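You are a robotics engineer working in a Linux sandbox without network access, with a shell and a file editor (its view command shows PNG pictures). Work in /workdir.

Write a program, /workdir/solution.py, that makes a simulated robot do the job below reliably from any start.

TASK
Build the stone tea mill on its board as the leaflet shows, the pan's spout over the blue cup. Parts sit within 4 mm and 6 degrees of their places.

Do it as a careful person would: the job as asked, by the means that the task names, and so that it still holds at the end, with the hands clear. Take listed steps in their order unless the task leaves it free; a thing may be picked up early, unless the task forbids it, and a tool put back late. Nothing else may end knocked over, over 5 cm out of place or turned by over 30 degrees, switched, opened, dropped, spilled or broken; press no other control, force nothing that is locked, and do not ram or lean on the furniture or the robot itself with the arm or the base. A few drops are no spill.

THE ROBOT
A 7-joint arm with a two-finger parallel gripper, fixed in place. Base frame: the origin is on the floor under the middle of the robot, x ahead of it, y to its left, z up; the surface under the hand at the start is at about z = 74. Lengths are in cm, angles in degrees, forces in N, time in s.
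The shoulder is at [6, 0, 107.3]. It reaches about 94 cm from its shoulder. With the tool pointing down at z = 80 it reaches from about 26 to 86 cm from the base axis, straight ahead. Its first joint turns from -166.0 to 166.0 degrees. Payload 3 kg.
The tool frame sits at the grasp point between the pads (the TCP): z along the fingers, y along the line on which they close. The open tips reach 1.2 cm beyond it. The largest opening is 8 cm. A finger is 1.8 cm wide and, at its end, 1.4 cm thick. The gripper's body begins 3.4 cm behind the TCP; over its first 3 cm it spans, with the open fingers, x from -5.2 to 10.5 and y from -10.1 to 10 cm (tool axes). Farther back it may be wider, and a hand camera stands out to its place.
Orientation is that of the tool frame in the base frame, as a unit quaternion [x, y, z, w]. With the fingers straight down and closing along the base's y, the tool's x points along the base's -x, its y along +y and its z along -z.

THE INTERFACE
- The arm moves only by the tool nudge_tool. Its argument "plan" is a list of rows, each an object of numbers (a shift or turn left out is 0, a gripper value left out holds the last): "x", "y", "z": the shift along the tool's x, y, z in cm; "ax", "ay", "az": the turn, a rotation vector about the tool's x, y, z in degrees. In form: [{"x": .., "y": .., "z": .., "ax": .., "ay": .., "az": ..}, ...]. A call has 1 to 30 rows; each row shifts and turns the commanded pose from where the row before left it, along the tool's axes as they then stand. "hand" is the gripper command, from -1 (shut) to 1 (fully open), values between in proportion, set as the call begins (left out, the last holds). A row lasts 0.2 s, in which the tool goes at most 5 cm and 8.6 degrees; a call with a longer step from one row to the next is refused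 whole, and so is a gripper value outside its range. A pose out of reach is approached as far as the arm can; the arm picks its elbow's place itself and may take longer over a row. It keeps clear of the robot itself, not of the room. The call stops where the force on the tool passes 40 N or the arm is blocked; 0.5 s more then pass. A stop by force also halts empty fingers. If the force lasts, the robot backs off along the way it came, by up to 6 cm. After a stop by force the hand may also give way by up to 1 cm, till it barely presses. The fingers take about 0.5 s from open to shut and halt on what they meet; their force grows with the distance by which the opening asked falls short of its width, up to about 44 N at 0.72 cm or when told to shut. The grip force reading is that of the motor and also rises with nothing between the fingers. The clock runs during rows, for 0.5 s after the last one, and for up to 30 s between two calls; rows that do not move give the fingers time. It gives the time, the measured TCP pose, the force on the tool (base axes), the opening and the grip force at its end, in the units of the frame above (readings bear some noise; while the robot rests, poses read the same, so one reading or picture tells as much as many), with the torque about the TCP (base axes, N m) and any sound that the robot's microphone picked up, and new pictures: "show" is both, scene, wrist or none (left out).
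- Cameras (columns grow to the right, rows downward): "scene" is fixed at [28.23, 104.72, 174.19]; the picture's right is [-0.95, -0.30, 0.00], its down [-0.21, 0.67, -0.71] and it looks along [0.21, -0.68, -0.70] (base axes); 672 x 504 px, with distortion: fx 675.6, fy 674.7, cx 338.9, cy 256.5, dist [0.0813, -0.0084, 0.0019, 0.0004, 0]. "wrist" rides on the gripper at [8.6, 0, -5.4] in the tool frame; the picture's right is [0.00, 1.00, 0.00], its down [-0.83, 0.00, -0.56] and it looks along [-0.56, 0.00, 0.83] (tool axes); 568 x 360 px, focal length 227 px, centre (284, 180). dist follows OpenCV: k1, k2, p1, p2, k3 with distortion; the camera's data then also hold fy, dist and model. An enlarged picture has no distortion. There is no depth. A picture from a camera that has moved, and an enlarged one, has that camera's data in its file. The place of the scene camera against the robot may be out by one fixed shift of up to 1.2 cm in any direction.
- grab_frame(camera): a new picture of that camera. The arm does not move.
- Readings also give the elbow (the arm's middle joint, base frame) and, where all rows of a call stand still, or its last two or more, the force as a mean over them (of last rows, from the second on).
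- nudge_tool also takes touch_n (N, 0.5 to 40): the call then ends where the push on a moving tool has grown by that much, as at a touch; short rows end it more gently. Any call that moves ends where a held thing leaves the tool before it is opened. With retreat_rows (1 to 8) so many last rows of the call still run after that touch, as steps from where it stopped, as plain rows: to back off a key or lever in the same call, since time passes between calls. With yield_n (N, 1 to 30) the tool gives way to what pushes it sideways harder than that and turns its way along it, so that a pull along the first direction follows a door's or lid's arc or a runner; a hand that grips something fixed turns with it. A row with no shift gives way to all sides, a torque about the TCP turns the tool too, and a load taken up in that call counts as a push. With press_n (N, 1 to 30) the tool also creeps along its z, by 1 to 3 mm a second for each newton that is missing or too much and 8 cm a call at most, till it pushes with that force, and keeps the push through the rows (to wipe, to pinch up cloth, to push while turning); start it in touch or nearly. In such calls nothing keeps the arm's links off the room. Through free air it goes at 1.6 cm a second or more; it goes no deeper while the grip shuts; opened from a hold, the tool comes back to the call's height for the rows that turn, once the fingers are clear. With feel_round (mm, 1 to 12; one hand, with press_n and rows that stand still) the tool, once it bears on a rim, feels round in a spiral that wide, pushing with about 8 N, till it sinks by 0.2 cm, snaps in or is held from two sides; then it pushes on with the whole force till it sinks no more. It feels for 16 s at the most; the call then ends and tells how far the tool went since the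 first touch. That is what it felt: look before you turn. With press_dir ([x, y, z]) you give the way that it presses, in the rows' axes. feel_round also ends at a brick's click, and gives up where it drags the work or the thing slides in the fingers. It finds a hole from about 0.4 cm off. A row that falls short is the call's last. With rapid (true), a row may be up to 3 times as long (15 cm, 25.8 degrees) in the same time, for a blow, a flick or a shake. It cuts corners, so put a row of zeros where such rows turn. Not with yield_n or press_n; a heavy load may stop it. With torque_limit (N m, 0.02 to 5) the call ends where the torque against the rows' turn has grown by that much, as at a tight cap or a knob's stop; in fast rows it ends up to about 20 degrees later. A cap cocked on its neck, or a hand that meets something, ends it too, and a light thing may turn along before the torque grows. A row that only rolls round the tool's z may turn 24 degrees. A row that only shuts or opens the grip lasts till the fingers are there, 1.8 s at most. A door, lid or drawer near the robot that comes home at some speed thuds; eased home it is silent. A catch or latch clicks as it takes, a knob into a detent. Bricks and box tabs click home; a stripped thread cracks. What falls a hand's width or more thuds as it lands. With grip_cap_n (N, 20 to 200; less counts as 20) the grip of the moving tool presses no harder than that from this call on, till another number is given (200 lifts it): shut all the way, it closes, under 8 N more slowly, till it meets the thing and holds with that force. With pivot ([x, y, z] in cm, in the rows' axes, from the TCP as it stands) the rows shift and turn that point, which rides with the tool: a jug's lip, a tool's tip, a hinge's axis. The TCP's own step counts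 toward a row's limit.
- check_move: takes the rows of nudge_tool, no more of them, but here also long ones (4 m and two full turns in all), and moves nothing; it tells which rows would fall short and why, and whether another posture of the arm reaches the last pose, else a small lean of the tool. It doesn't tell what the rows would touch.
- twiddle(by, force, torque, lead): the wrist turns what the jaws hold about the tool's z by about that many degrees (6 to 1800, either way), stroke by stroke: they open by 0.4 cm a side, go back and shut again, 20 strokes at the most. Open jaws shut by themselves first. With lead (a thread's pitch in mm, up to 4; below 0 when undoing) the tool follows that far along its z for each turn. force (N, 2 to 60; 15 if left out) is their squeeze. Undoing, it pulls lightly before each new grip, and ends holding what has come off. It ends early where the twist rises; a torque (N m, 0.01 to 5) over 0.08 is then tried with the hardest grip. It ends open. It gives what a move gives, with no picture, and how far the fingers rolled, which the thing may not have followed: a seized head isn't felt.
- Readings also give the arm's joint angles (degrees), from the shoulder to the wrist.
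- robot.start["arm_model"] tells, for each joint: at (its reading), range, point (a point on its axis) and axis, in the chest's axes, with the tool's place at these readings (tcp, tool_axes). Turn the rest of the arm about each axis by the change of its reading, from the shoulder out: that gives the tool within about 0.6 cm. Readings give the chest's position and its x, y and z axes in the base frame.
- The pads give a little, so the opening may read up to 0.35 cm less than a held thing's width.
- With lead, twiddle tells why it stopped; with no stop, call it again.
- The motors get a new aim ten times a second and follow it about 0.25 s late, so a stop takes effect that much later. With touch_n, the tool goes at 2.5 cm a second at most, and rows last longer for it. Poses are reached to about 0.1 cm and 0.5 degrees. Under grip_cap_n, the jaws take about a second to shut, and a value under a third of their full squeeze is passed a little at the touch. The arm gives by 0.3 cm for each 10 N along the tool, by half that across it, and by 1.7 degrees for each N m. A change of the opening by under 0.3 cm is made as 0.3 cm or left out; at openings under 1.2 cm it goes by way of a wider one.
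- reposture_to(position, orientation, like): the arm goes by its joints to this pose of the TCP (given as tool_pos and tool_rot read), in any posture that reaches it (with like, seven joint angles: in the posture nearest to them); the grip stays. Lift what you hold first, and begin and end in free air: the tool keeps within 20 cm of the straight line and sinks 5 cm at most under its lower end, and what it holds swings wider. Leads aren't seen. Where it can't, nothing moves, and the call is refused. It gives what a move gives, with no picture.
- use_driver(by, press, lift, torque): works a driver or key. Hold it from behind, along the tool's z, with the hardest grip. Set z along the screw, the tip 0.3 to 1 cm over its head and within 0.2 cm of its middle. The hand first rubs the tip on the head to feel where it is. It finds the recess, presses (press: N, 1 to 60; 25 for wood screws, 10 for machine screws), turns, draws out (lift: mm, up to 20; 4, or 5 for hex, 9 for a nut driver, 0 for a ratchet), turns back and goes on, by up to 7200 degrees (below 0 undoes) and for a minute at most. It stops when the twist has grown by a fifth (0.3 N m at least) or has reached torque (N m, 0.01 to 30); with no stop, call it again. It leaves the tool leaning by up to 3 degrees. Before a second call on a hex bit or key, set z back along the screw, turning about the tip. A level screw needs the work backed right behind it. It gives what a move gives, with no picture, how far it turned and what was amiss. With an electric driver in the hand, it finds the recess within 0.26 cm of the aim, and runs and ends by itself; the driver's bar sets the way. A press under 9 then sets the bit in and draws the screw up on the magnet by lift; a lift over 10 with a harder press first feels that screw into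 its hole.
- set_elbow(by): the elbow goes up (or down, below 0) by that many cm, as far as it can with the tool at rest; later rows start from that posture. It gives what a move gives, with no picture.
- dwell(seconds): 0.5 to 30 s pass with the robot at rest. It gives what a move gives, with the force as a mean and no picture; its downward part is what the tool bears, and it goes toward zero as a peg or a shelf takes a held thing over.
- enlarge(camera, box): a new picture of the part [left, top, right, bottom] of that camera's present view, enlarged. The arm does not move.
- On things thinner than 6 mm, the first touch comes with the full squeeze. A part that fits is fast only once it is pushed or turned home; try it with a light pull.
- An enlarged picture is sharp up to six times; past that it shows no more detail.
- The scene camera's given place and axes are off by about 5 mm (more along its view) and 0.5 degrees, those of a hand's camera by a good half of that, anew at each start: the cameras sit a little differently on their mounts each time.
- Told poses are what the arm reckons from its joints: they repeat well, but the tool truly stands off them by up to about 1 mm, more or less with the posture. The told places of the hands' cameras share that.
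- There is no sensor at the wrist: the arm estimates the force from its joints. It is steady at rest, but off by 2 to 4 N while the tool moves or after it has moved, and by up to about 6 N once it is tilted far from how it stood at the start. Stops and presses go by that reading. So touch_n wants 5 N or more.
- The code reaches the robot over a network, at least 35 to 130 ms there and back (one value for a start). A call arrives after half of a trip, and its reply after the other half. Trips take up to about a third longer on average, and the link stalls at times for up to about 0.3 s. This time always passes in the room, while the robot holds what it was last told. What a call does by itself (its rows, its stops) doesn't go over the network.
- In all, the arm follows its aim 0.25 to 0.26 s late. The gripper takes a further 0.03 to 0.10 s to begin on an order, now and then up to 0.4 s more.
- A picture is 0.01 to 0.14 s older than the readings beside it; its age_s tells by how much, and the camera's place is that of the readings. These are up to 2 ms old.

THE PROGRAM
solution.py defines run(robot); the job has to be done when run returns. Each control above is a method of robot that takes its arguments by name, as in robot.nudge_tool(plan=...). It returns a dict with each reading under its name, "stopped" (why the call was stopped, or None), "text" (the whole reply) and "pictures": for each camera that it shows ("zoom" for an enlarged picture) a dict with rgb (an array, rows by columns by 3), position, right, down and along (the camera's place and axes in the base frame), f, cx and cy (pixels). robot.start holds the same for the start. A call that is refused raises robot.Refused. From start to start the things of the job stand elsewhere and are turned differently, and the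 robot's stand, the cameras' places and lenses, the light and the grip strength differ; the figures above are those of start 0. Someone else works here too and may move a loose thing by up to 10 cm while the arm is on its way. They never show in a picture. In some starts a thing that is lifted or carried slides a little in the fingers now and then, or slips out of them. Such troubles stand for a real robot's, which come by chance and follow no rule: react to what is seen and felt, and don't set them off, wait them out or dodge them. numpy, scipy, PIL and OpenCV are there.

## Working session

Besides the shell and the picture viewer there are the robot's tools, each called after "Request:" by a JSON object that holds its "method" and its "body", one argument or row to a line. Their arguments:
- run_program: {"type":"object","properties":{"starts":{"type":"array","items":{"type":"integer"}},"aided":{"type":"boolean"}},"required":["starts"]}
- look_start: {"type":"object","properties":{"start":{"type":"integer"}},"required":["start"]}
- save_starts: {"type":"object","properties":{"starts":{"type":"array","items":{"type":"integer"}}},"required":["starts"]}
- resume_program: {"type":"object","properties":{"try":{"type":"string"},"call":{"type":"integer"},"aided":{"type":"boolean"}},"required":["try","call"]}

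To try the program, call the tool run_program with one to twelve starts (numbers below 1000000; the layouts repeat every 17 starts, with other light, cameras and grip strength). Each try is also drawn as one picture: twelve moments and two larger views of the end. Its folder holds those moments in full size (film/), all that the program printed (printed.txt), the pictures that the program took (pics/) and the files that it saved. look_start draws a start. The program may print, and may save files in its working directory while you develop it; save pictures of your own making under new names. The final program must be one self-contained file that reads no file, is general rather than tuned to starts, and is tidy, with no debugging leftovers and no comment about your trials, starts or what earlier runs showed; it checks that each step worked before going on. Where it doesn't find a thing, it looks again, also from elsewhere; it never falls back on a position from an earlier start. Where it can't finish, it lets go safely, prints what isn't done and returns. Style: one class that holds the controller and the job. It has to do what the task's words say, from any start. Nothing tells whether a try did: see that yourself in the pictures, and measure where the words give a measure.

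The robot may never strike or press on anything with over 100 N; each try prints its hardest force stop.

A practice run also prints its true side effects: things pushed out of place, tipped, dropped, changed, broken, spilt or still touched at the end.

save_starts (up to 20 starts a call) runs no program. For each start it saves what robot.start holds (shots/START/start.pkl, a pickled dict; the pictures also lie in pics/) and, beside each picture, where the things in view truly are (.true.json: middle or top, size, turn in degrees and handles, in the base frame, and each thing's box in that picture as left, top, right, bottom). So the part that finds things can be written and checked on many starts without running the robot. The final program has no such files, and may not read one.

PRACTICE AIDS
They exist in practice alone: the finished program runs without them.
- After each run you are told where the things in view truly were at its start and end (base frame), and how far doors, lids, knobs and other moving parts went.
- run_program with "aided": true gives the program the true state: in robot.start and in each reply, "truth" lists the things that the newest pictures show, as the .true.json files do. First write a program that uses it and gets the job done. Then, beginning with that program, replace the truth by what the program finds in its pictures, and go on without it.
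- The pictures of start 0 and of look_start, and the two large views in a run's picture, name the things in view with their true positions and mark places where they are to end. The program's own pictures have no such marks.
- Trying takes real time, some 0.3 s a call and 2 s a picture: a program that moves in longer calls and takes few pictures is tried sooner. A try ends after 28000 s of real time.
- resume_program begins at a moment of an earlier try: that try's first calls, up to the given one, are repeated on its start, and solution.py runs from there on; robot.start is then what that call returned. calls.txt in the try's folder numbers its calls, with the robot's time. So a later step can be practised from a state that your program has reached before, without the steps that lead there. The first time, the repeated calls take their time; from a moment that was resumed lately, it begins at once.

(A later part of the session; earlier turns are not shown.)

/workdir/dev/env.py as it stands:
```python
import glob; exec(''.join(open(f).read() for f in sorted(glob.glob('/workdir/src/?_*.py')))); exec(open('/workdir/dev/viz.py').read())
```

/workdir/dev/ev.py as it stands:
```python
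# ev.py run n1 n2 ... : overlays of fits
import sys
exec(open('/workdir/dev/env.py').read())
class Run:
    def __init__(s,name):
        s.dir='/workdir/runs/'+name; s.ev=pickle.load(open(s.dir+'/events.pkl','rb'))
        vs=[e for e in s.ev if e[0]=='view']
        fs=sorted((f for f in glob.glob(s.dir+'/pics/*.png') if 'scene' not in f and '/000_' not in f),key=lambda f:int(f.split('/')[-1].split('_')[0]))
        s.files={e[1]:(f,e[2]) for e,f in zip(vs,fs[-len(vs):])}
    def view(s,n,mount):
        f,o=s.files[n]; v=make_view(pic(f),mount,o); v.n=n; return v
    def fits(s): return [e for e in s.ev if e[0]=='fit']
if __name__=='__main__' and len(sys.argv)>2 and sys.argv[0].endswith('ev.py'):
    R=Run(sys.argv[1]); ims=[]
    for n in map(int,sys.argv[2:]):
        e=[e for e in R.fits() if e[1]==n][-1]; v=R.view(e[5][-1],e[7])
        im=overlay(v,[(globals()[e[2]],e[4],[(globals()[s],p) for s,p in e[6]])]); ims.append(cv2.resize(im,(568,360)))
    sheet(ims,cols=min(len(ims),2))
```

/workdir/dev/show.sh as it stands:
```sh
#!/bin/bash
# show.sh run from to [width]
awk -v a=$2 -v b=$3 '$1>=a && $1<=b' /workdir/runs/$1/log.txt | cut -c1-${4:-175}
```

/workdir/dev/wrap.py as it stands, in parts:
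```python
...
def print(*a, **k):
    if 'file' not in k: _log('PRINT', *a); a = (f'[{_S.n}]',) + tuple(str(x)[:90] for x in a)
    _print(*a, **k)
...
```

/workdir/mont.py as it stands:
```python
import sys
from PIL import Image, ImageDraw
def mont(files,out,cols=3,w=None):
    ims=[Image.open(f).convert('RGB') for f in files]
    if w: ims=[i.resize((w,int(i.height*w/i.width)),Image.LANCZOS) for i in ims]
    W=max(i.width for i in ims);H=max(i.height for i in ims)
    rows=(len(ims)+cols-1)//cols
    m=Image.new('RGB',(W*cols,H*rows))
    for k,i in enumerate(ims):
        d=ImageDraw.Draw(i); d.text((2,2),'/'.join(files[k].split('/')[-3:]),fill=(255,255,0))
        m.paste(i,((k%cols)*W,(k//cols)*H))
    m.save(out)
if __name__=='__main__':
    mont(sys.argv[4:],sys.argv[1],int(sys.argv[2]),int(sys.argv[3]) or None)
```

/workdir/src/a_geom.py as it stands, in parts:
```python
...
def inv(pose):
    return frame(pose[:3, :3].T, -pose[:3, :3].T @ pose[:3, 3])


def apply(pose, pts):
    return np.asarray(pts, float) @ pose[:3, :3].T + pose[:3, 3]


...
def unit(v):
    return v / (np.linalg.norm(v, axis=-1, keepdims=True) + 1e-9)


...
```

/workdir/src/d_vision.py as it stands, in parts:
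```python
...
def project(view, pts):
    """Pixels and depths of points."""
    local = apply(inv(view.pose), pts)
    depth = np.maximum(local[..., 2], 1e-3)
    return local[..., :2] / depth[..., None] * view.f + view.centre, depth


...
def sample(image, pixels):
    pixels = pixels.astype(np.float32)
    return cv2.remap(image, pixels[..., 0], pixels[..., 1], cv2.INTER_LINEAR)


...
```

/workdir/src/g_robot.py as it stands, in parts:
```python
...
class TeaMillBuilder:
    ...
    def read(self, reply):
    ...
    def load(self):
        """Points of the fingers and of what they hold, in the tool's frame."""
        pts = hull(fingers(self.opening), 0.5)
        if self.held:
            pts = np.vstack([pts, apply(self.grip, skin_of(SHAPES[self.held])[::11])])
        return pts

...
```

```bash
cd /workdir; grep -n "check t=" -A32 runs/017_start14/log.txt | head -50 | cut -c1-170; echo; dev/show.sh 017_start11 340 372 150 | head -30
```

```text
311:426  check t=480
312-426   review [17.86 42.24 74.  ] t=480
313-446    fit BOARD q 0.38 n 1283 moved 0.08/0.2 lean 0.0 | vs truth [ 0.01 -0.03  0.05] yaw -0.2 tilt 0
314-446    fit LEAFLET q 0.74 n 388 moved 0.35/0.1 lean 0.0 | vs truth [-0.03 -0.31  0.15] yaw -0.4 tilt 0
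315-446    fit BRUSH q 0.44 n 1423 moved 0.09/2.3 lean 0.5 | vs truth [-0.02 -0.14  0.01] tilt 0
316-446    fit HOPPER q 0.56 n 3149 moved 0.11/0.3 lean 0.3 | vs truth [ 0.06 -0.06 -0.13] tilt 0
317-446    fit HANDLE q 0.48 n 832 moved 0.12/2.4 lean 2.0 | vs truth [ 0.01 -0.15 -0.06] tilt 2
318-446    fit CRANK q 0.39 n 588 moved 0.15/1.7 lean 3.2 | vs truth [-0.05 -0.14 -0.12] yaw -0.5 tilt 2
319-446    fit RUNNER q 0.52 n 964 moved 0.14/0.5 lean 0.5 | vs truth [-0.01 -0.12 -0.08] yaw 0.3 tilt 0
320-446    fit PAN q 0.42 n 2306 moved 0.30/1.0 lean 0.5 | vs truth [ 0.07 -0.05 -0.39] yaw 0.1 tilt 0
321-446    fit CUP q 0.48 n 1531 moved 0.12/2.5 lean 2.3 | vs truth [ 0.07 -0.11 -0.02] tilt 0
322-446    mounted 7 lost []
323-446  work_on pan t=500
324-446   grasp hopper t=500
325-448    nudge 1 {'hand': 0.8, 'grip_cap_n': 200} pos [ 22.75  45.36 103.82] F [ 1.4 -2.4 -0.6] w 7.2 0.1 
326-451    fit HOPPER q 0.77 n 315 moved 0.08/0.2 lean 0.3 | vs truth [ 0.03 -0.11 -0.18] tilt 0
327-452    nudge 4 {'touch_n': 8} pos [16.01 44.63 95.73] F [-0.8 -0.4  2.1] w 7.2 0.1 
328-453    nudge 5 {'touch_n': 8} pos [16.02 44.56 93.34] F [-0.5 -1.2  2.3] w 7.2 0.0 
329-454    fit HOPPER q 0.62 n 296 moved 0.04/0.1 lean 0.4 | vs truth [ 0.05 -0.12 -0.14] tilt 0
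330-455    nudge 1 {'hand': -1.0, 'grip_cap_n': 25} pos [16.02 44.56 93.34] F [-0.6 -1.1  2.2] w 5.59 24.1 
331-456    fit HOPPER q 0.63 n 311 moved 0.01/0.3 lean 0.3 | vs truth [-0.05 -0.16 -0.12] tilt 0
332-456    hold (0, 0, 3.1) polar [77. 46. 93. -2. -0. -1.]
333-458   fit HOPPER q 0.64 n 311 moved 0.00/0.1 lean 0.4 | vs truth [ 0.02 -0.19 -0.1 ] tilt 0
334-458   set_down t=514
335-461    fit HOPPER q 0.60 n 310 moved 0.04/0.5 lean 0.6 | vs truth [ 0.05 -0.14 -0.15] tilt 0
336-462    nudge 10 {'touch_n': 6} pos [46.3  33.41 76.93] F [1.5 0.1 2.2] w 5.59 23.6 stopped in row 10: the force on the tool changed by as much 
337-463    nudge 1 {'hand': 0.8, 'grip_cap_n': 200} pos [46.3  33.41 76.93] F [1.5 0.2 1.8] w 7.18 0.1 
338-465    fit HOPPER q 0.79 n 318 moved 0.15/0.1 lean 0.1 | vs truth [ 0.04 -0.18 -0.16] tilt 0
339-465  work_on pan t=526
340-465   grasp crank arm t=526
341-467    nudge 1 {'hand': -0.1, 'grip_cap_n': 200} pos [46.29 33.33 80.99] F [ 1.7 -1.1 -0.6] w 3.59 0.0 
342-470    fit CRANK q 0.71 n 36 moved 0.07/0.5 lean 3.1 | vs truth [-0.1  -0.1  -0.08] yaw -0.0 tilt 2
343-471    nudge 4 {'touch_n': 8} pos [10.52 38.91 91.58] F [ 1.5 -1.9  4.9] w 3.59 0.0 

340   nudge 1 {'hand': -0.1, 'grip_cap_n': 200} pos [42.58 -7.09 90.29] F [1.7 1.5 1.3] w 3.58 0.0 
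342   fit CRANK q 0.82 n 82 moved 0.17/2.3 lean 2.2 | vs truth [-0.1   0.05  0.14] yaw -0.2 tilt 2
342  work_on crank handle t=374
342   grasp crank handle t=374
344    nudge 1 {'hand': -0.15, 'grip_cap_n': 200} pos [42.78 -7.2  93.67] F [0.5 0.9 2. ] w 3.58 0.0 
347    fit HANDLE q 0.30 n 65 moved 0.77/0.0 lean 0.0 | vs truth [ 0.52  0.01 -0.8 ] tilt 0
347  PRINT crank handle: the crank handle is not where it was
347  review [ 16.83 -36.    76.8 ] t=380
368   fit RACK q 0.63 n 2483 moved 0.14/0.2 lean 0.0 | vs truth [-0.05 -0.    0.09] yaw -0.1 tilt 0
368   fit BRUSH q 0.63 n 1786 moved 0.16/0.4 lean 0.3 | vs truth [-0.02 -0.07  0.07] tilt 0
368   fit HOPPER q 0.65 n 3246 moved 0.07/0.5 lean 0.5 | vs truth [-0.02 -0.07  0.05] tilt 0
368   fit HANDLE q 0.69 n 909 moved 1.05/13.5 lean 0.3 | vs truth [ 0.02 -0.02  0.13] tilt 0
368   mounted 10 lost []
368  work_on crank handle t=400
368   grasp crank handle t=400
370    nudge 1 {'hand': -0.15, 'grip_cap_n': 200} pos [ 14.53 -41.43  98.87] F [0.1 0.4 2.2] w 3.58 0.0 
```

```bash
cd /workdir; dev/show.sh 017_start3 255 345 160 | grep -v "nudge"; echo; dev/show.sh 017_start4 208 300 160 | head -40;  echo; dev/show.sh 017_start16 158 223 160
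```

```text
255   fit BED q 0.64 n 230 moved 0.01/0.0 lean 0.3 | vs truth [ 0.   -0.01  0.01] tilt 0
255   insert bed stone t=274
257  PRINT bed stone: it slipped out of the fingers
257  review [13.53 53.67 83.89] t=278
277   find_tumbled bed stone [13.53 53.67 75.12] t=296
277    search BED q 0.80 tint 0.49 merit 0.56 [11.84 55.1  76.87] yaw 16 lean 0 | vs truth [ 0.04 -0.   -0.03] tilt 0 3s
277    fit BED q 0.71 n 2824 moved 0.00/2.0 lean 0.1 | vs truth [ 0.04 -0.   -0.03] tilt 0
277   fit BOARD q 0.60 n 855 moved 0.08/0.2 lean 0.0 | vs truth [ 0.1  -0.02 -0.02] yaw 0.2 tilt 0
277   fit LEAFLET q 0.83 n 114 moved 0.08/0.0 lean 0.0 | vs truth [ 0.13  0.15 -0.05] yaw 0.3 tilt 0
277   fit BED q 0.71 n 2826 moved 0.03/4.1 lean 0.1 | vs truth [ 0.04 -0.   -0.03] tilt 0
277   fit PAN q 0.59 n 1116 moved 0.07/0.3 lean 0.1 | vs truth [ 0.09 -0.   -0.08] yaw -0.4 tilt 0
277   mounted 7 lost []
277  work_on bed stone t=296
277   grasp bed stone t=296
282    fit BED q 0.73 n 283 moved 0.04/0.0 lean 0.0 | vs truth [ 0.04 -0.   -0.04] tilt 0
285    fit BED q 0.62 n 229 moved 0.07/0.0 lean 0.0 | vs truth [ 0.02 -0.06 -0.01] tilt 0
287    fit BED q 0.62 n 231 moved 0.06/0.2 lean 0.3 | vs truth [-0.03 -0.02 -0.02] tilt 0
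287    hold (0, 0, 4.75) polar [ 84.  55.  79. -21.  -0.  -0.]
289   fit BED q 0.63 n 231 moved 0.02/0.2 lean 0.5 | vs truth [0.06 0.03 0.06] tilt 0
289   insert bed stone t=313
292    fit BED q 0.61 n 231 moved 0.01/0.2 lean 0.3 | vs truth [ 0.03 -0.01  0.01] tilt 1
293    fit PAN q 0.62 n 250 moved 0.08/0.0 lean 0.0 | vs truth [ 0.04 -0.06 -0.  ] yaw -0.4 tilt 0
296    fit BED q 0.61 n 231 moved 0.00/0.0 lean 0.3 | vs truth [ 0.08 -0.02  0.08] tilt 0
301   fit BED q 0.79 n 283 moved 0.06/0.4 lean 0.1 | vs truth [0.06 0.03 0.07] tilt 0
301  work_on runner stone t=327
301   find_socket t=327
304    fit RUNNER q 0.73 n 192 moved 0.05/0.0 lean 0.0 | vs truth [ 0.04 -0.01  0.09] yaw 126.5 tilt 0
304    fit RUNNER q 0.69 n 212 moved 0.01/0.8 lean 0.0 | vs truth [ 0.04 -0.01  0.09] yaw -0.3 tilt 0
304   grasp runner stone t=331
309    fit RUNNER q 0.67 n 219 moved 0.04/0.3 lean 0.0 | vs truth [ 0.08 -0.02  0.08] yaw -0.7 tilt 0
312    fit RUNNER q 0.65 n 182 moved 0.02/0.2 lean 0.0 | vs truth [ 0.05 -0.03  0.07] yaw -0.5 tilt 0
314    fit RUNNER q 0.68 n 180 moved 0.05/0.5 lean 0.4 | vs truth [0.01 0.02 0.06] yaw -0.2 tilt 0
314    hold (0, 2.8, 3.9) polar [28. 50. 78. 49. -0.  0.]
316   fit RUNNER q 0.68 n 179 moved 0.02/0.4 lean 0.4 | vs truth [ 0.02 -0.03  0.06] yaw 0.1 tilt 0
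316   insert runner stone t=342
318  PRINT runner stone: it slipped out of the fingers
318  review [44.42 29.33 82.41] t=344
338   find_tumbled runner stone [44.42 29.33 75.12] t=364
338    search RUNNER q 0.68 tint 0.61 merit 0.53 [46.71 26.7  75.94] yaw 107 lean 180 | vs truth [ 0.01  0.   -0.16] yaw -122.9 tilt 0 3s
338    fit RUNNER q 0.60 n 1295 moved 0.00/8.7 lean 179.9 | vs truth [ 0.01  0.   -0.16] yaw -129.5 tilt 0
338   fit BOARD q 0.52 n 1817 moved 0.08/0.3 lean 0.0 | vs truth [ 0.02  0.01 -0.01] yaw -0.0 tilt 0
338   fit RACK q 0.67 n 2118 moved 0.05/0.2 lean 0.0 | vs truth [ 0.1   0.02 -0.01] yaw 0.5 tilt 0
338   fit LEAFLET q 0.81 n 181 moved 0.06/0.1 lean 0.0 | vs truth [ 0.13  0.2  -0.08] yaw 0.3 tilt 0
338   fit HOPPER q 0.56 n 1025 moved 0.10/0.6 lean 0.5 | vs truth [ 0.13 -0.04 -0.07] tilt 0
338   fit CRANK q 0.66 n 599 moved 0.04/1.8 lean 1.8 | vs truth [ 0.04  0.07 -0.01] yaw -0.1 tilt 0
338   fit RUNNER q 0.61 n 1278 moved 0.00/1.2 lean 179.7 | vs truth [ 0.01  0.   -0.16] yaw 172.2 tilt 0
338   fit BED q 0.74 n 109 moved 0.19/2.1 lean 2.1 | vs truth [ 0.03 -0.07  0.25] tilt 0
338   fit PAN q 0.48 n 678 moved 0.04/0.9 lean 0.8 | vs truth [-0.    0.   -0.04] yaw -0.4 tilt 0
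338   fit CUP q 0.62 n 1739 moved 0.06/3.5 lean 0.8 | vs truth [-0.03  0.08  0.03] tilt 0
338   mounted 8 lost []
338  work_on runner stone t=364
338   find_socket t=364
341    fit RUNNER q 0.63 n 112 moved 0.06/0.1 lean 179.7 | vs truth [-0.05  0.   -0.14] yaw -148.3 tilt 0
341    fit RUNNER q 0.73 n 114 moved 0.00/1.3 lean 179.5 | vs truth [-0.05  0.   -0.14] yaw 151.2 tilt 0
341   grasp runner stone t=374
341  PRINT runner stone: no grip is within reach
341  review [46.71 26.7  75.94] t=374

208   fit CUP q 0.14 n 254 moved 0.30/13.7 lean 13.3 | vs truth [ 0.14 -0.3   1.66] tilt 0
208   fit CUP q 0.26 n 256 moved 0.53/4.0 lean 4.3 | vs truth [ 0.05 -0.17  0.74] tilt 0
208   fit CUP q 0.16 n 264 moved 0.50/12.6 lean 27.9 | vs truth [-0.2   0.24  2.27] tilt 0
208   fit CUP q 0.31 n 258 moved 0.50/9.0 lean 6.3 | vs truth [ 0.04 -0.16  0.7 ] tilt 0
208   fit CUP q 0.62 n 244 moved 0.23/10.2 lean 22.3 | vs truth [ 0.26 -0.51  1.85] tilt 0
208   insert cup t=228
210    nudge 30 {} pos [22.79 45.12 91.24] F [ 0.4  1.6 -1.5] w 0.51 0.0 stopped in row 26: the held thing left the tool; the command
210  PRINT cup: it slipped out of the fingers
210  review [22.67 45.05 89.4 ] t=235
230   find_tumbled cup [22.67 45.05 81.1 ] t=253
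230    search CUP q 0.23 tint 0.45 merit 0.15 [18.42 24.93 75.04] yaw 3 lean 91 | vs truth [-11.88 -38.17  -1.26] tilt 80 2s
230    fit CUP q 0.20 n 1253 moved 0.48/0.4 lean 90.5 | vs truth [-11.88 -38.09  -1.74] tilt 80
230   fit BOARD q 0.52 n 2251 moved 0.06/0.5 lean 0.0 | vs truth [0.02 0.01 0.04] yaw -0.6 tilt 0
230   fit LEAFLET q 0.77 n 251 moved 0.19/0.1 lean 0.0 | vs truth [ 0.04 -0.03  0.12] yaw -0.1 tilt 0
230   fit CRANK q 0.65 n 881 moved 0.06/2.4 lean 2.4 | vs truth [ 0.08 -0.14  0.05] yaw 0.1 tilt 0
230   fit RUNNER q 0.51 n 1015 moved 0.06/1.0 lean 1.0 | vs truth [ 0.04 -0.01  0.13] yaw 101.9 tilt 0
230   fit PAN q 0.51 n 2176 moved 0.19/0.5 lean 0.5 | vs truth [ 0.    0.04 -0.19] yaw -0.2 tilt 0
230   fit SEAT q 0.46 n 4638 moved 0.10/0.6 lean 0.3 | vs truth [ 0.02 -0.09  0.03] yaw -0.0 tilt 0
230   find_tumbled cup [22.67 45.05 81.1 ] t=253
230    search CUP q 0.39 tint 0.45 merit 0.26 [22.48 21.91 77.01] yaw 170 lean 120 | vs truth [ -7.82 -41.19   0.71] tilt 80 3s
230    fit CUP q 0.36 n 1324 moved 0.12/0.2 lean 119.4 | vs truth [ -7.74 -41.19   0.79] tilt 80
230   mounted 5 lost ['cup']
230  seek cup t=253
230   review [22.67 45.05 89.4 ] t=253
251    find_tumbled cup [22.67 45.05 81.1 ] t=278
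251     search CUP q 0.24 tint 0.47 merit 0.17 [18.14 24.84 75.41] yaw -51 lean 135 | vs truth [-12.16 -38.26  -0.89] tilt 80 3s
251     fit CUP q 0.33 n 1213 moved 0.20/0.5 lean 134.7 | vs truth [-12.32 -38.28  -1.02] tilt 80
251    fit BOARD q 0.56 n 2260 moved 0.06/0.3 lean 0.0 | vs truth [ 0.01 -0.05  0.02] yaw -0.3 tilt 0
251    fit LEAFLET q 0.75 n 251 moved 0.12/0.1 lean 0.0 | vs truth [ 0.05 -0.    0.07] yaw -0.2 tilt 0
251    fit CRANK q 0.66 n 884 moved 0.03/2.3 lean 2.2 | vs truth [ 0.09 -0.11  0.01] yaw 0.5 tilt 0
251    fit RUNNER q 0.52 n 1013 moved 0.11/0.9 lean 0.9 | vs truth [ 0.03 -0.07  0.13] yaw 101.9 tilt 0
251    fit PAN q 0.52 n 2177 moved 0.20/0.4 lean 0.3 | vs truth [-0.03 -0.02 -0.23] yaw 0.1 tilt 0
251    fit SEAT q 0.48 n 4625 moved 0.07/0.4 lean 0.3 | vs truth [ 0.03 -0.1   0.01] yaw -0.1 tilt 0
251    find_tumbled cup [22.67 45.05 81.1 ] t=278
251     search CUP q 0.17 tint 0.52 merit 0.12 [42.26 29.89 79.42] yaw 170 lean 67 | vs truth [ 11.96 -33.21   3.12] tilt 80 3s
251     fit CUP q 0.13 n 663 moved 0.23/3.1 lean 69.7 | vs truth [ 12.1  -33.38   3.07] tilt 80
251    mounted 5 lost ['cup']
251   review [23.74 44.81 74.  ] t=278
272    find_tumbled cup [23.74 44.81 81.1 ] t=307
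272     search CUP q 0.37 tint 0.44 merit 0.24 [39.44 67.37 77.85] yaw 148 lean 129 | vs truth [9.14 4.27 1.55] tilt 80 3s

158   fit LEG q 0.68 n 185 moved 0.03/0.1 lean 0.7 | vs truth [-0.    0.07 -0.02] tilt 1
158   insert leg 4 t=183
160    nudge 20 {} pos [61.22 14.37 85.65] F [-1.2 -0.2 -0.7] w 0.0 29.6 stopped in row 10: the held thing left the tool; the command
160  PRINT leg 4: it slipped out of the fingers
160  review [61.13 14.41 83.61] t=186
180   find_tumbled leg 4 [61.13 14.41 77.4 ] t=207
180    search LEG q 0.43 tint 0.50 merit 0.31 [79.02 16.31 75.23] yaw -127 lean 89 | vs truth [-0.08  0.01  0.03] tilt 90 3s
180    fit LEG q 0.37 n 1255 moved 0.03/4.2 lean 89.3 | vs truth [-0.05 -0.    0.02] tilt 90
180   fit BOARD q 0.53 n 2735 moved 0.07/0.5 lean 0.0 | vs truth [-0.11  0.05  0.05] yaw 0.1 tilt 0
180   fit LEAFLET q 0.67 n 283 moved 0.11/0.1 lean 0.0 | vs truth [-0.11  0.01  0.03] yaw -0.0 tilt 0
180   fit HANDLE q 0.55 n 808 moved 0.03/16.5 lean 1.3 | vs truth [-0.11 -0.03  0.02] tilt 0
180   fit CRANK q 0.62 n 614 moved 0.17/2.9 lean 2.9 | vs truth [-0.02  0.04  0.16] yaw 0.0 tilt 0
180   fit PAN q 0.50 n 1185 moved 0.06/0.4 lean 0.3 | vs truth [-0.13  0.03 -0.11] yaw 0.3 tilt 0
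180   fit LEG q 0.58 n 1238 moved 0.08/0.4 lean 0.4 | vs truth [-0.16  0.03  0.08] tilt 0
180   fit LEG q 0.56 n 1582 moved 0.11/0.5 lean 0.2 | vs truth [-0.13 -0.04  0.09] tilt 0
180   fit LEG q 0.59 n 1722 moved 0.10/1.6 lean 0.1 | vs truth [-0.13 -0.03  0.08] tilt 0
180   find_tumbled leg 4 [61.13 14.41 77.4 ] t=207
180    search LEG q 0.43 tint 0.54 merit 0.31 [79.02 16.3  75.23] yaw -42 lean 91 | vs truth [-0.08  0.    0.03] tilt 90 4s
180    fit LEG q 0.38 n 1257 moved 0.02/5.2 lean 90.7 | vs truth [-0.06  0.    0.02] tilt 90
180   mounted 3 lost ['leg 4']
180  seek leg 4 t=207
180   review [61.13 14.41 83.61] t=207
201    find_tumbled leg 4 [61.13 14.41 77.4 ] t=237
201     search LEG q 0.45 tint 0.51 merit 0.32 [79.03 16.33 75.2 ] yaw -90 lean 90 | vs truth [-0.07  0.03  0.  ] tilt 90 3s
201     fit LEG q 0.40 n 1246 moved 0.01/3.7 lean 89.7 | vs truth [-0.06  0.03  0.  ] tilt 90
201    fit BOARD q 0.54 n 2728 moved 0.04/0.0 lean 0.0 | vs truth [-0.1   0.06  0.04] yaw 0.1 tilt 0
201    fit LEAFLET q 0.75 n 241 moved 0.09/0.0 lean 0.0 | vs truth [-0.11  0.04  0.04] yaw 0.0 tilt 0
201    fit HANDLE q 0.56 n 806 moved 0.09/16.1 lean 1.0 | vs truth [-0.11 -0.01  0.04] tilt 0
201    fit CRANK q 0.62 n 622 moved 0.04/0.7 lean 3.6 | vs truth [-0.05  0.04  0.13] yaw -0.2 tilt 0
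201    fit PAN q 0.51 n 1182 moved 0.08/0.3 lean 0.3 | vs truth [-0.12  0.05 -0.12] yaw 0.2 tilt 0
201    fit LEG q 0.41 n 1247 moved 0.02/4.5 lean 89.7 | vs truth [-0.05  0.03 -0.02] tilt 90
201    fit LEG q 0.57 n 1228 moved 0.05/0.9 lean 0.4 | vs truth [-0.16  0.03  0.08] tilt 0
201    fit LEG q 0.54 n 1568 moved 0.05/0.3 lean 0.2 | vs truth [-0.13 -0.03  0.09] tilt 0
201    fit LEG q 0.56 n 1712 moved 0.04/0.3 lean 0.1 | vs truth [-0.13 -0.02  0.08] tilt 0
201    review [79.05 16.33 75.18] t=237
222     find_tumbled leg 4 [79.05 16.33 77.15] t=264
222      search LEG q 0.59 tint 0.70 merit 0.50 [79.03 16.31 75.18] yaw 58 lean 90 | vs truth [-0.07  0.01 -0.02] tilt 90 3s
222      fit LEG q 0.49 n 2074 moved 0.02/0.5 lean 90.2 | vs truth [-0.08  0.01 -0.01] tilt 90
222     fit BOARD q 0.57 n 923 moved 0.09/0.1 lean 0.0 | vs truth [-0.17  0.02  0.04] yaw 0.0 tilt 0
222     fit LEAFLET q 0.73 n 471 moved 0.15/0.0 lean 0.0 | vs truth [-0.09  0.    0.09] yaw 0.0 tilt 0
222     fit HANDLE q 0.57 n 829 moved 0.09/17.1 lean 0.9 | vs truth [-0.14 -0.04  0.05] tilt 0
222     fit PAN q 0.52 n 1282 moved 0.07/0.4 lean 0.2 | vs truth [-0.14  0.04 -0.12] yaw -0.2 tilt 0
222     fit LEG q 0.49 n 2080 moved 0.00/0.0 lean 90.2 | vs truth [-0.08  0.01 -0.01] tilt 90
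222     mounted 3 lost []
222    mounted 3 lost []
222  work_on leg 4 t=264
222   grasp leg 4 t=264
222  PRINT leg 4: no grip is within reach
222  review [79.02 16.31 75.19] t=264
```

```bash
cd /workdir; python mont.py m.png 2 672 runs/017_start16/film/11_*.png runs/017_start4/film/11_*.png runs/017_start14/film/11_*.png $(ls runs/017_start14/pics/*| grep -E '/44[0-9]_zoom' | tail -1); ls runs/017_start14/pics | tail -3; dev/show.sh 017_start4 199 208 150 | head -12; grep -n "check_move\|stopped" runs/017_start4/log.txt | tail -22 | cut -c1-150
```

```text
661_wrist.png
662_zoom.json
662_zoom.png
201    fit CUP q 0.78 n 274 moved 0.07/0.0 lean 0.0 | vs truth [ 0.03 -0.   -0.05] tilt 0
202    nudge 3 {'touch_n': 8} pos [-6.68 78.74 81.03] F [ 1.1 -0.2 -0.4] w 7.23 0.0 
203    nudge 6 {'touch_n': 8} pos [-6.62 78.8  78.26] F [ 1.4 -0.1 -0.8] w 7.23 0.1 
204    fit CUP q 0.64 n 273 moved 0.07/0.0 lean 0.0 | vs truth [-0.01  0.04  0.01] tilt 0
205    nudge 1 {'hand': -1.0, 'grip_cap_n': 25} pos [-6.65 78.79 78.26] F [ 1.3  0.  -0.8] w 5.41 22.8 
206    fit CUP q 0.65 n 274 moved 0.11/0.5 lean 0.4 | vs truth [-0.06  0.08  0.03] tilt 0
206    hold (0, 0, 4.3) polar [ 99.  80.  78.  15.  -0. -10.]
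208   fit CUP q 0.14 n 254 moved 0.30/13.7 lean 13.3 | vs truth [ 0.14 -0.3   1.66] tilt 0
208   fit CUP q 0.26 n 256 moved 0.53/4.0 lean 4.3 | vs truth [ 0.05 -0.17  0.74] tilt 0
208   fit CUP q 0.16 n 264 moved 0.50/12.6 lean 27.9 | vs truth [-0.2   0.24  2.27] tilt 0
208   fit CUP q 0.31 n 258 moved 0.50/9.0 lean 6.3 | vs truth [ 0.04 -0.16  0.7 ] tilt 0
208   fit CUP q 0.62 n 244 moved 0.23/10.2 lean 22.3 | vs truth [ 0.26 -0.51  1.85] tilt 0
35: 95    nudge 8 {'touch_n': 6} pos [25.24 47.79 81.39] F [ 0.1 -0.2  0. ] w 2.26 29.0 stopped in row 8: the force on the tool changed by as much a
54:119    nudge 8 {'touch_n': 6} pos [19.51 53.49 82.41] F [ 0.3 -1.5  0.2] w 2.26 29.2 stopped in row 4: the force on the tool changed by as much a
55:120    nudge 6 {'touch_n': 6} pos [19.57 53.52 81.4 ] F [-0.9 -1.6  1.2] w 2.26 28.9 stopped in row 6: the force on the tool changed by as much a
74:144    nudge 8 {'touch_n': 6} pos [19.47 42.08 82.3 ] F [ 1.1 -0.7 -0.5] w 2.27 28.9 stopped in row 5: the force on the tool changed by as much a
75:145    nudge 6 {'touch_n': 6} pos [19.53 42.17 81.32] F [ 0.  -0.6  1. ] w 2.27 29.5 stopped in row 6: the force on the tool changed by as much a
94:169    nudge 8 {'touch_n': 6} pos [13.98 47.8  81.44] F [ 0.8  0.7 -0.6] w 2.3 29.3 stopped in row 8: the force on the tool changed by as much a
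113:193    nudge 8 {'touch_n': 6} pos [19.58 47.78 85.37] F [-0.1 -0.8 -0.2] w 1.74 29.3 stopped in row 8: the force on the tool changed by as much a
132:210    nudge 30 {} pos [22.79 45.12 91.24] F [ 0.4  1.6 -1.5] w 0.51 0.0 stopped in row 26: the held thing left the tool; the command
238:381      check_move row 9, 10, 11, 12, 13, 14, 15 (row 9: the arm is stretched; short by 0.1 cm and 4.0 degrees; another
245:399       check_move row 6, 7, 8, 9, 10, 11, 12, 13, 14, 15, 16 (row 6: the arm is stretched; short by 0.2 cm and 4.0 deg
246:400       check_move row 7, 8, 9, 10, 11, 12 (row 7: the arm is stretched; short by 0.3 cm and 10.0 degrees; another post
247:401       check_move row 5, 6, 7, 8, 9, 10, 11 (row 5: the arm is stretched; short by 0.2 cm and 4.0 degrees; another pos
248:402       check_move row 6, 7, 8 (row 6: the arm is stretched; short by 0.2 cm and 4.0 degrees; another posture of the ar
249:403       check_move row 4, 5, 6, 7, 8, 9 (row 4: the arm is stretched; short by 0.1 cm and 4.0 degrees; another posture 
250:404       check_move row 5, 6, 7, 8, 9, 10, 11, 12 (row 5: the arm is stretched; short by 0.3 cm and 14.0 degrees; anothe
251:405       check_move row 6, 7, 8 (row 6: the arm is stretched; short by 0.5 cm and 14.0 degrees; another posture of the a
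252:406       check_move row 5, 6, 7, 8, 9, 10, 11, 12, 13 (row 5: the arm is stretched; short by 0.3 cm and 11.0 degrees; an
253:407       check_move row 7, 8, 9, 10, 11, 12, 13, 14, 15, 16, 17, 18, 19, 20, 21 (row 7: the arm is stretched; short by 0
341:417  check_move row 5, 6, 7 (row 5: the arm is stretched; short by 0.8 cm and 0.0 degrees; another posture of the ar
```

View /workdir/m.png

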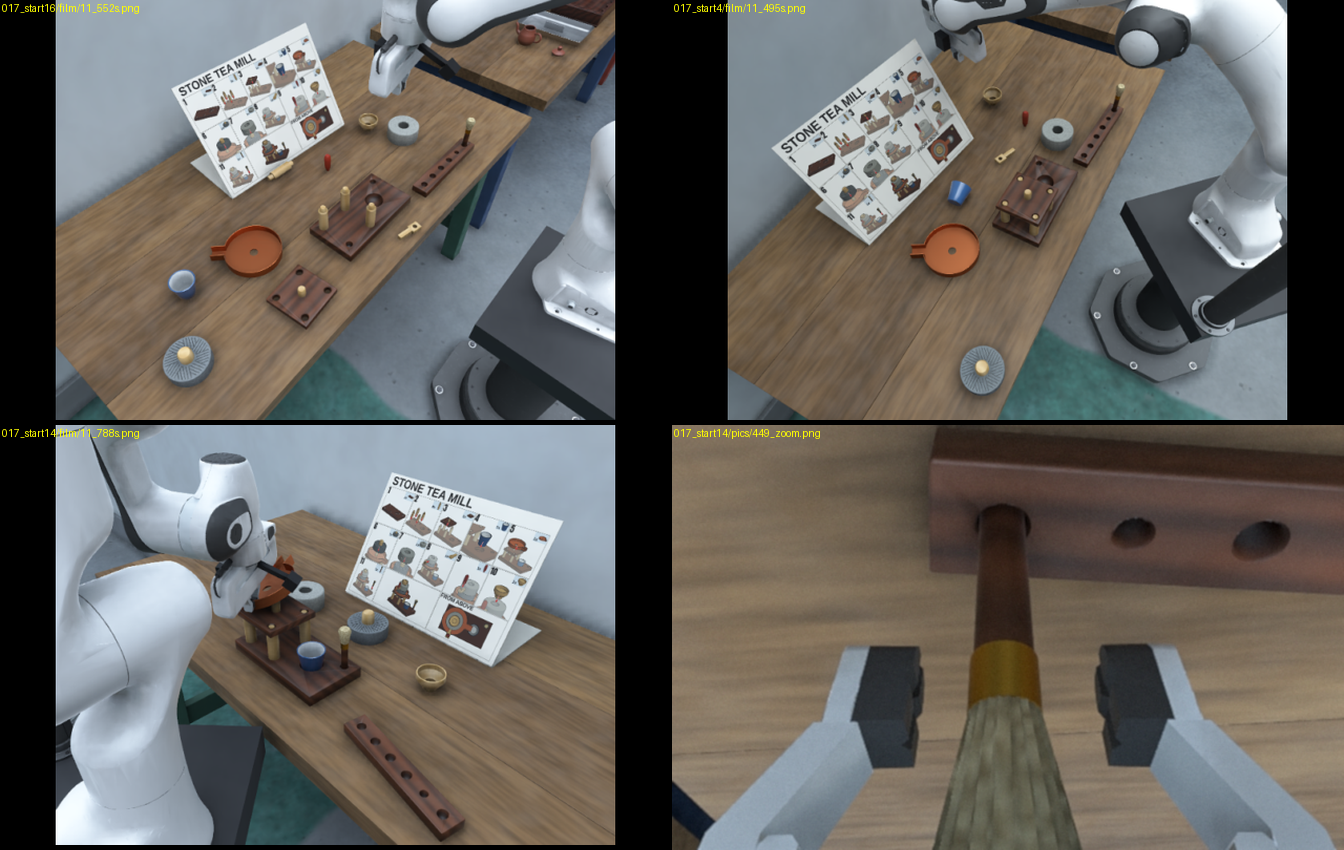

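```bash
cd /workdir; dev/show.sh 017_start14 466 477 165 | head -14; grep -n "40 N\|blocked\|force on the tool pass" runs/017_start14/log.txt | cut -c1-170; grep -n "grasp\|set_down" runs/017_start14/log.txt | tail -12 | tr '\n' ';'
cat > dev/t11.py <<'E'
exec(open('/workdir/dev/ev.py').read())
def tints(run,n,shape,pts):
    R=Run(run); e=[e for e in R.fits() if e[2]==shape and e[1]>=n and len(e[5])>3][0]; col=pickle.load(open(sorted(glob.glob(R.dir+'/state*'))[0],'rb'))['colour']
    for k in e[5][1::2]:
        v=R.view(k,e[7]); out=[]
        for r,z in pts:
            eye=apply(inv(e[4]),v.pose[:3,3]); p=apply(e[4],[[*(r*unit(eye[:2])),z]]); px=project(v,p)[0]
            out.append((sample(v.colour,px[None])[0,0,1:]-col).round(2))
        print(run,shape,*out)
for run in ('017_start1','017_start6','017_start11'):
    tints(run,400,'BRUSH',[(.65,3),(.65,5),(.72,6.6),(1,8.7)]); 
for run in ('017_start1','017_start3'): tints(run,300,'CUP',[(2.3,2.6),(2.6,4)])
E
python dev/t11.py | awk 'NR%2'
```

```text
467    nudge 1 {'hand': -0.1, 'grip_cap_n': 200} pos [46.29 33.33 80.99] F [ 1.7 -1.1 -0.6] w 3.59 0.0 
470    fit CRANK q 0.71 n 36 moved 0.07/0.5 lean 3.1 | vs truth [-0.1  -0.1  -0.08] yaw -0.0 tilt 2
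471    nudge 4 {'touch_n': 8} pos [10.52 38.91 91.58] F [ 1.5 -1.9  4.9] w 3.59 0.0 
472    nudge 3 {'touch_n': 8} pos [10.51 39.23 90.23] F [ 0.1 -0.4  3.6] w 3.59 0.1 
473    fit CRANK q 0.74 n 44 moved 0.13/1.4 lean 3.9 | vs truth [-0.11 -0.1  -0.02] yaw 0.2 tilt 2
474    nudge 1 {'hand': -1.0, 'grip_cap_n': 200} pos [10.52 39.22 90.23] F [ 0.2 -0.4  3.9] w 2.17 31.9 
475    fit CRANK q 0.27 n 112 moved 0.44/1.5 lean 5.3 | vs truth [ 0.19  0.27 -0.1 ] yaw 0.7 tilt 2
475    fit CRANK q 0.27 n 112 moved 0.48/2.9 lean 6.6 | vs truth [ 0.15  0.23 -0.32] yaw 0.9 tilt 2
475    fit CRANK q 0.29 n 112 moved 0.31/1.7 lean 11.9 | vs truth [-0.32 -0.24 -0.11] yaw 1.2 tilt 2
475    fit CRANK q 0.22 n 112 moved 0.46/1.8 lean 11.9 | vs truth [-0.05  0.13 -1.02] yaw 1.7 tilt 2
475    fit CRANK q 0.24 n 102 moved 0.35/0.7 lean 17.2 | vs truth [0.3  0.3  0.58] yaw 1.0 tilt 2
475    fit CRANK q 0.28 n 122 moved 0.27/0.7 lean 18.1 | vs truth [ 0.17  0.24 -0.07] yaw 1.3 tilt 2
475    fit CRANK q 0.29 n 102 moved 0.51/1.9 lean 26.3 | vs truth [-0.66 -0.55 -0.27] yaw 1.4 tilt 2
475    fit CRANK q 0.21 n 122 moved 0.38/1.2 lean 27.6 | vs truth [-0.8  -0.61 -1.27] yaw 2.2 tilt 2
609:617     nudge 30 {} pos [12.41 43.17 87.13] F [-1.  -1.5  2.9] w 0.38 31.8 stopped in row 11: the force on the tool passed its limit at
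614:623     nudge 14 {} pos [12.4  42.97 87.04] F [-0.1 -2.   3.3] w 0.38 31.9 stopped in row 4: the force on the tool passed its limit at 
615:625     nudge 15 {} pos [11.59 42.63 86.65] F [-2.2 -1.   5.5] w 0.36 31.9 stopped in row 4: the force on the tool passed its limit at 
274:378   grasp hopper t=424;293:402   grasp brush t=452;324:446   grasp hopper t=500;334:458   set_down t=514;340:465   grasp crank arm t=526;381:496   set_down t=560;396:503   grasp runner stone t=578;406:515   set_down t=590;412:522   grasp bed stone t=602;422:534   set_down t=612;428:541   grasp pan t=623;438:553   set_down t=634;017_start1 BRUSH [ 0.1  -0.18] [ 0.14 -0.18] [0.71 0.37] [-0.02  0.09]
017_start1 BRUSH [ 0.07 -0.19] [ 0.1  -0.16] [0.65 0.28] [-0.05  0.08]
017_start1 BRUSH [-0.27 -0.01] [-0.27 -0.01] [0.54 0.25] [-0.01  0.1 ]
017_start6 BRUSH [ 0.09 -0.18] [ 0.11 -0.22] [0.61 0.3 ] [-0.05  0.09]
017_start6 BRUSH [-0.25 -0.07] [-0.25 -0.07] [-0.25 -0.07] [-0.25 -0.07]
017_start11 BRUSH [-0.04  0.06] [ 0.12 -0.18] [0.61 0.32] [-0.05  0.11]
017_start11 BRUSH [ 0.08 -0.18] [ 0.1  -0.17] [0.61 0.28] [-0.05  0.11]
017_start11 BRUSH [ 0.02 -0.14] [ 0.09 -0.12] [0.56 0.31] [-0.04  0.11]
017_start1 CUP [ 0.36 -0.16] [ 0.3  -0.19]
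017_start1 CUP [-0.27 -0.01] [-0.27 -0.01]
017_start3 CUP [-0.38 -0.26] [-0.48 -0.25]
017_start3 CUP [-0.4 -0.3] [-0.46 -0.27]
017_start3 CUP [-0.49 -0.11] [-0.23 -0.02]
```

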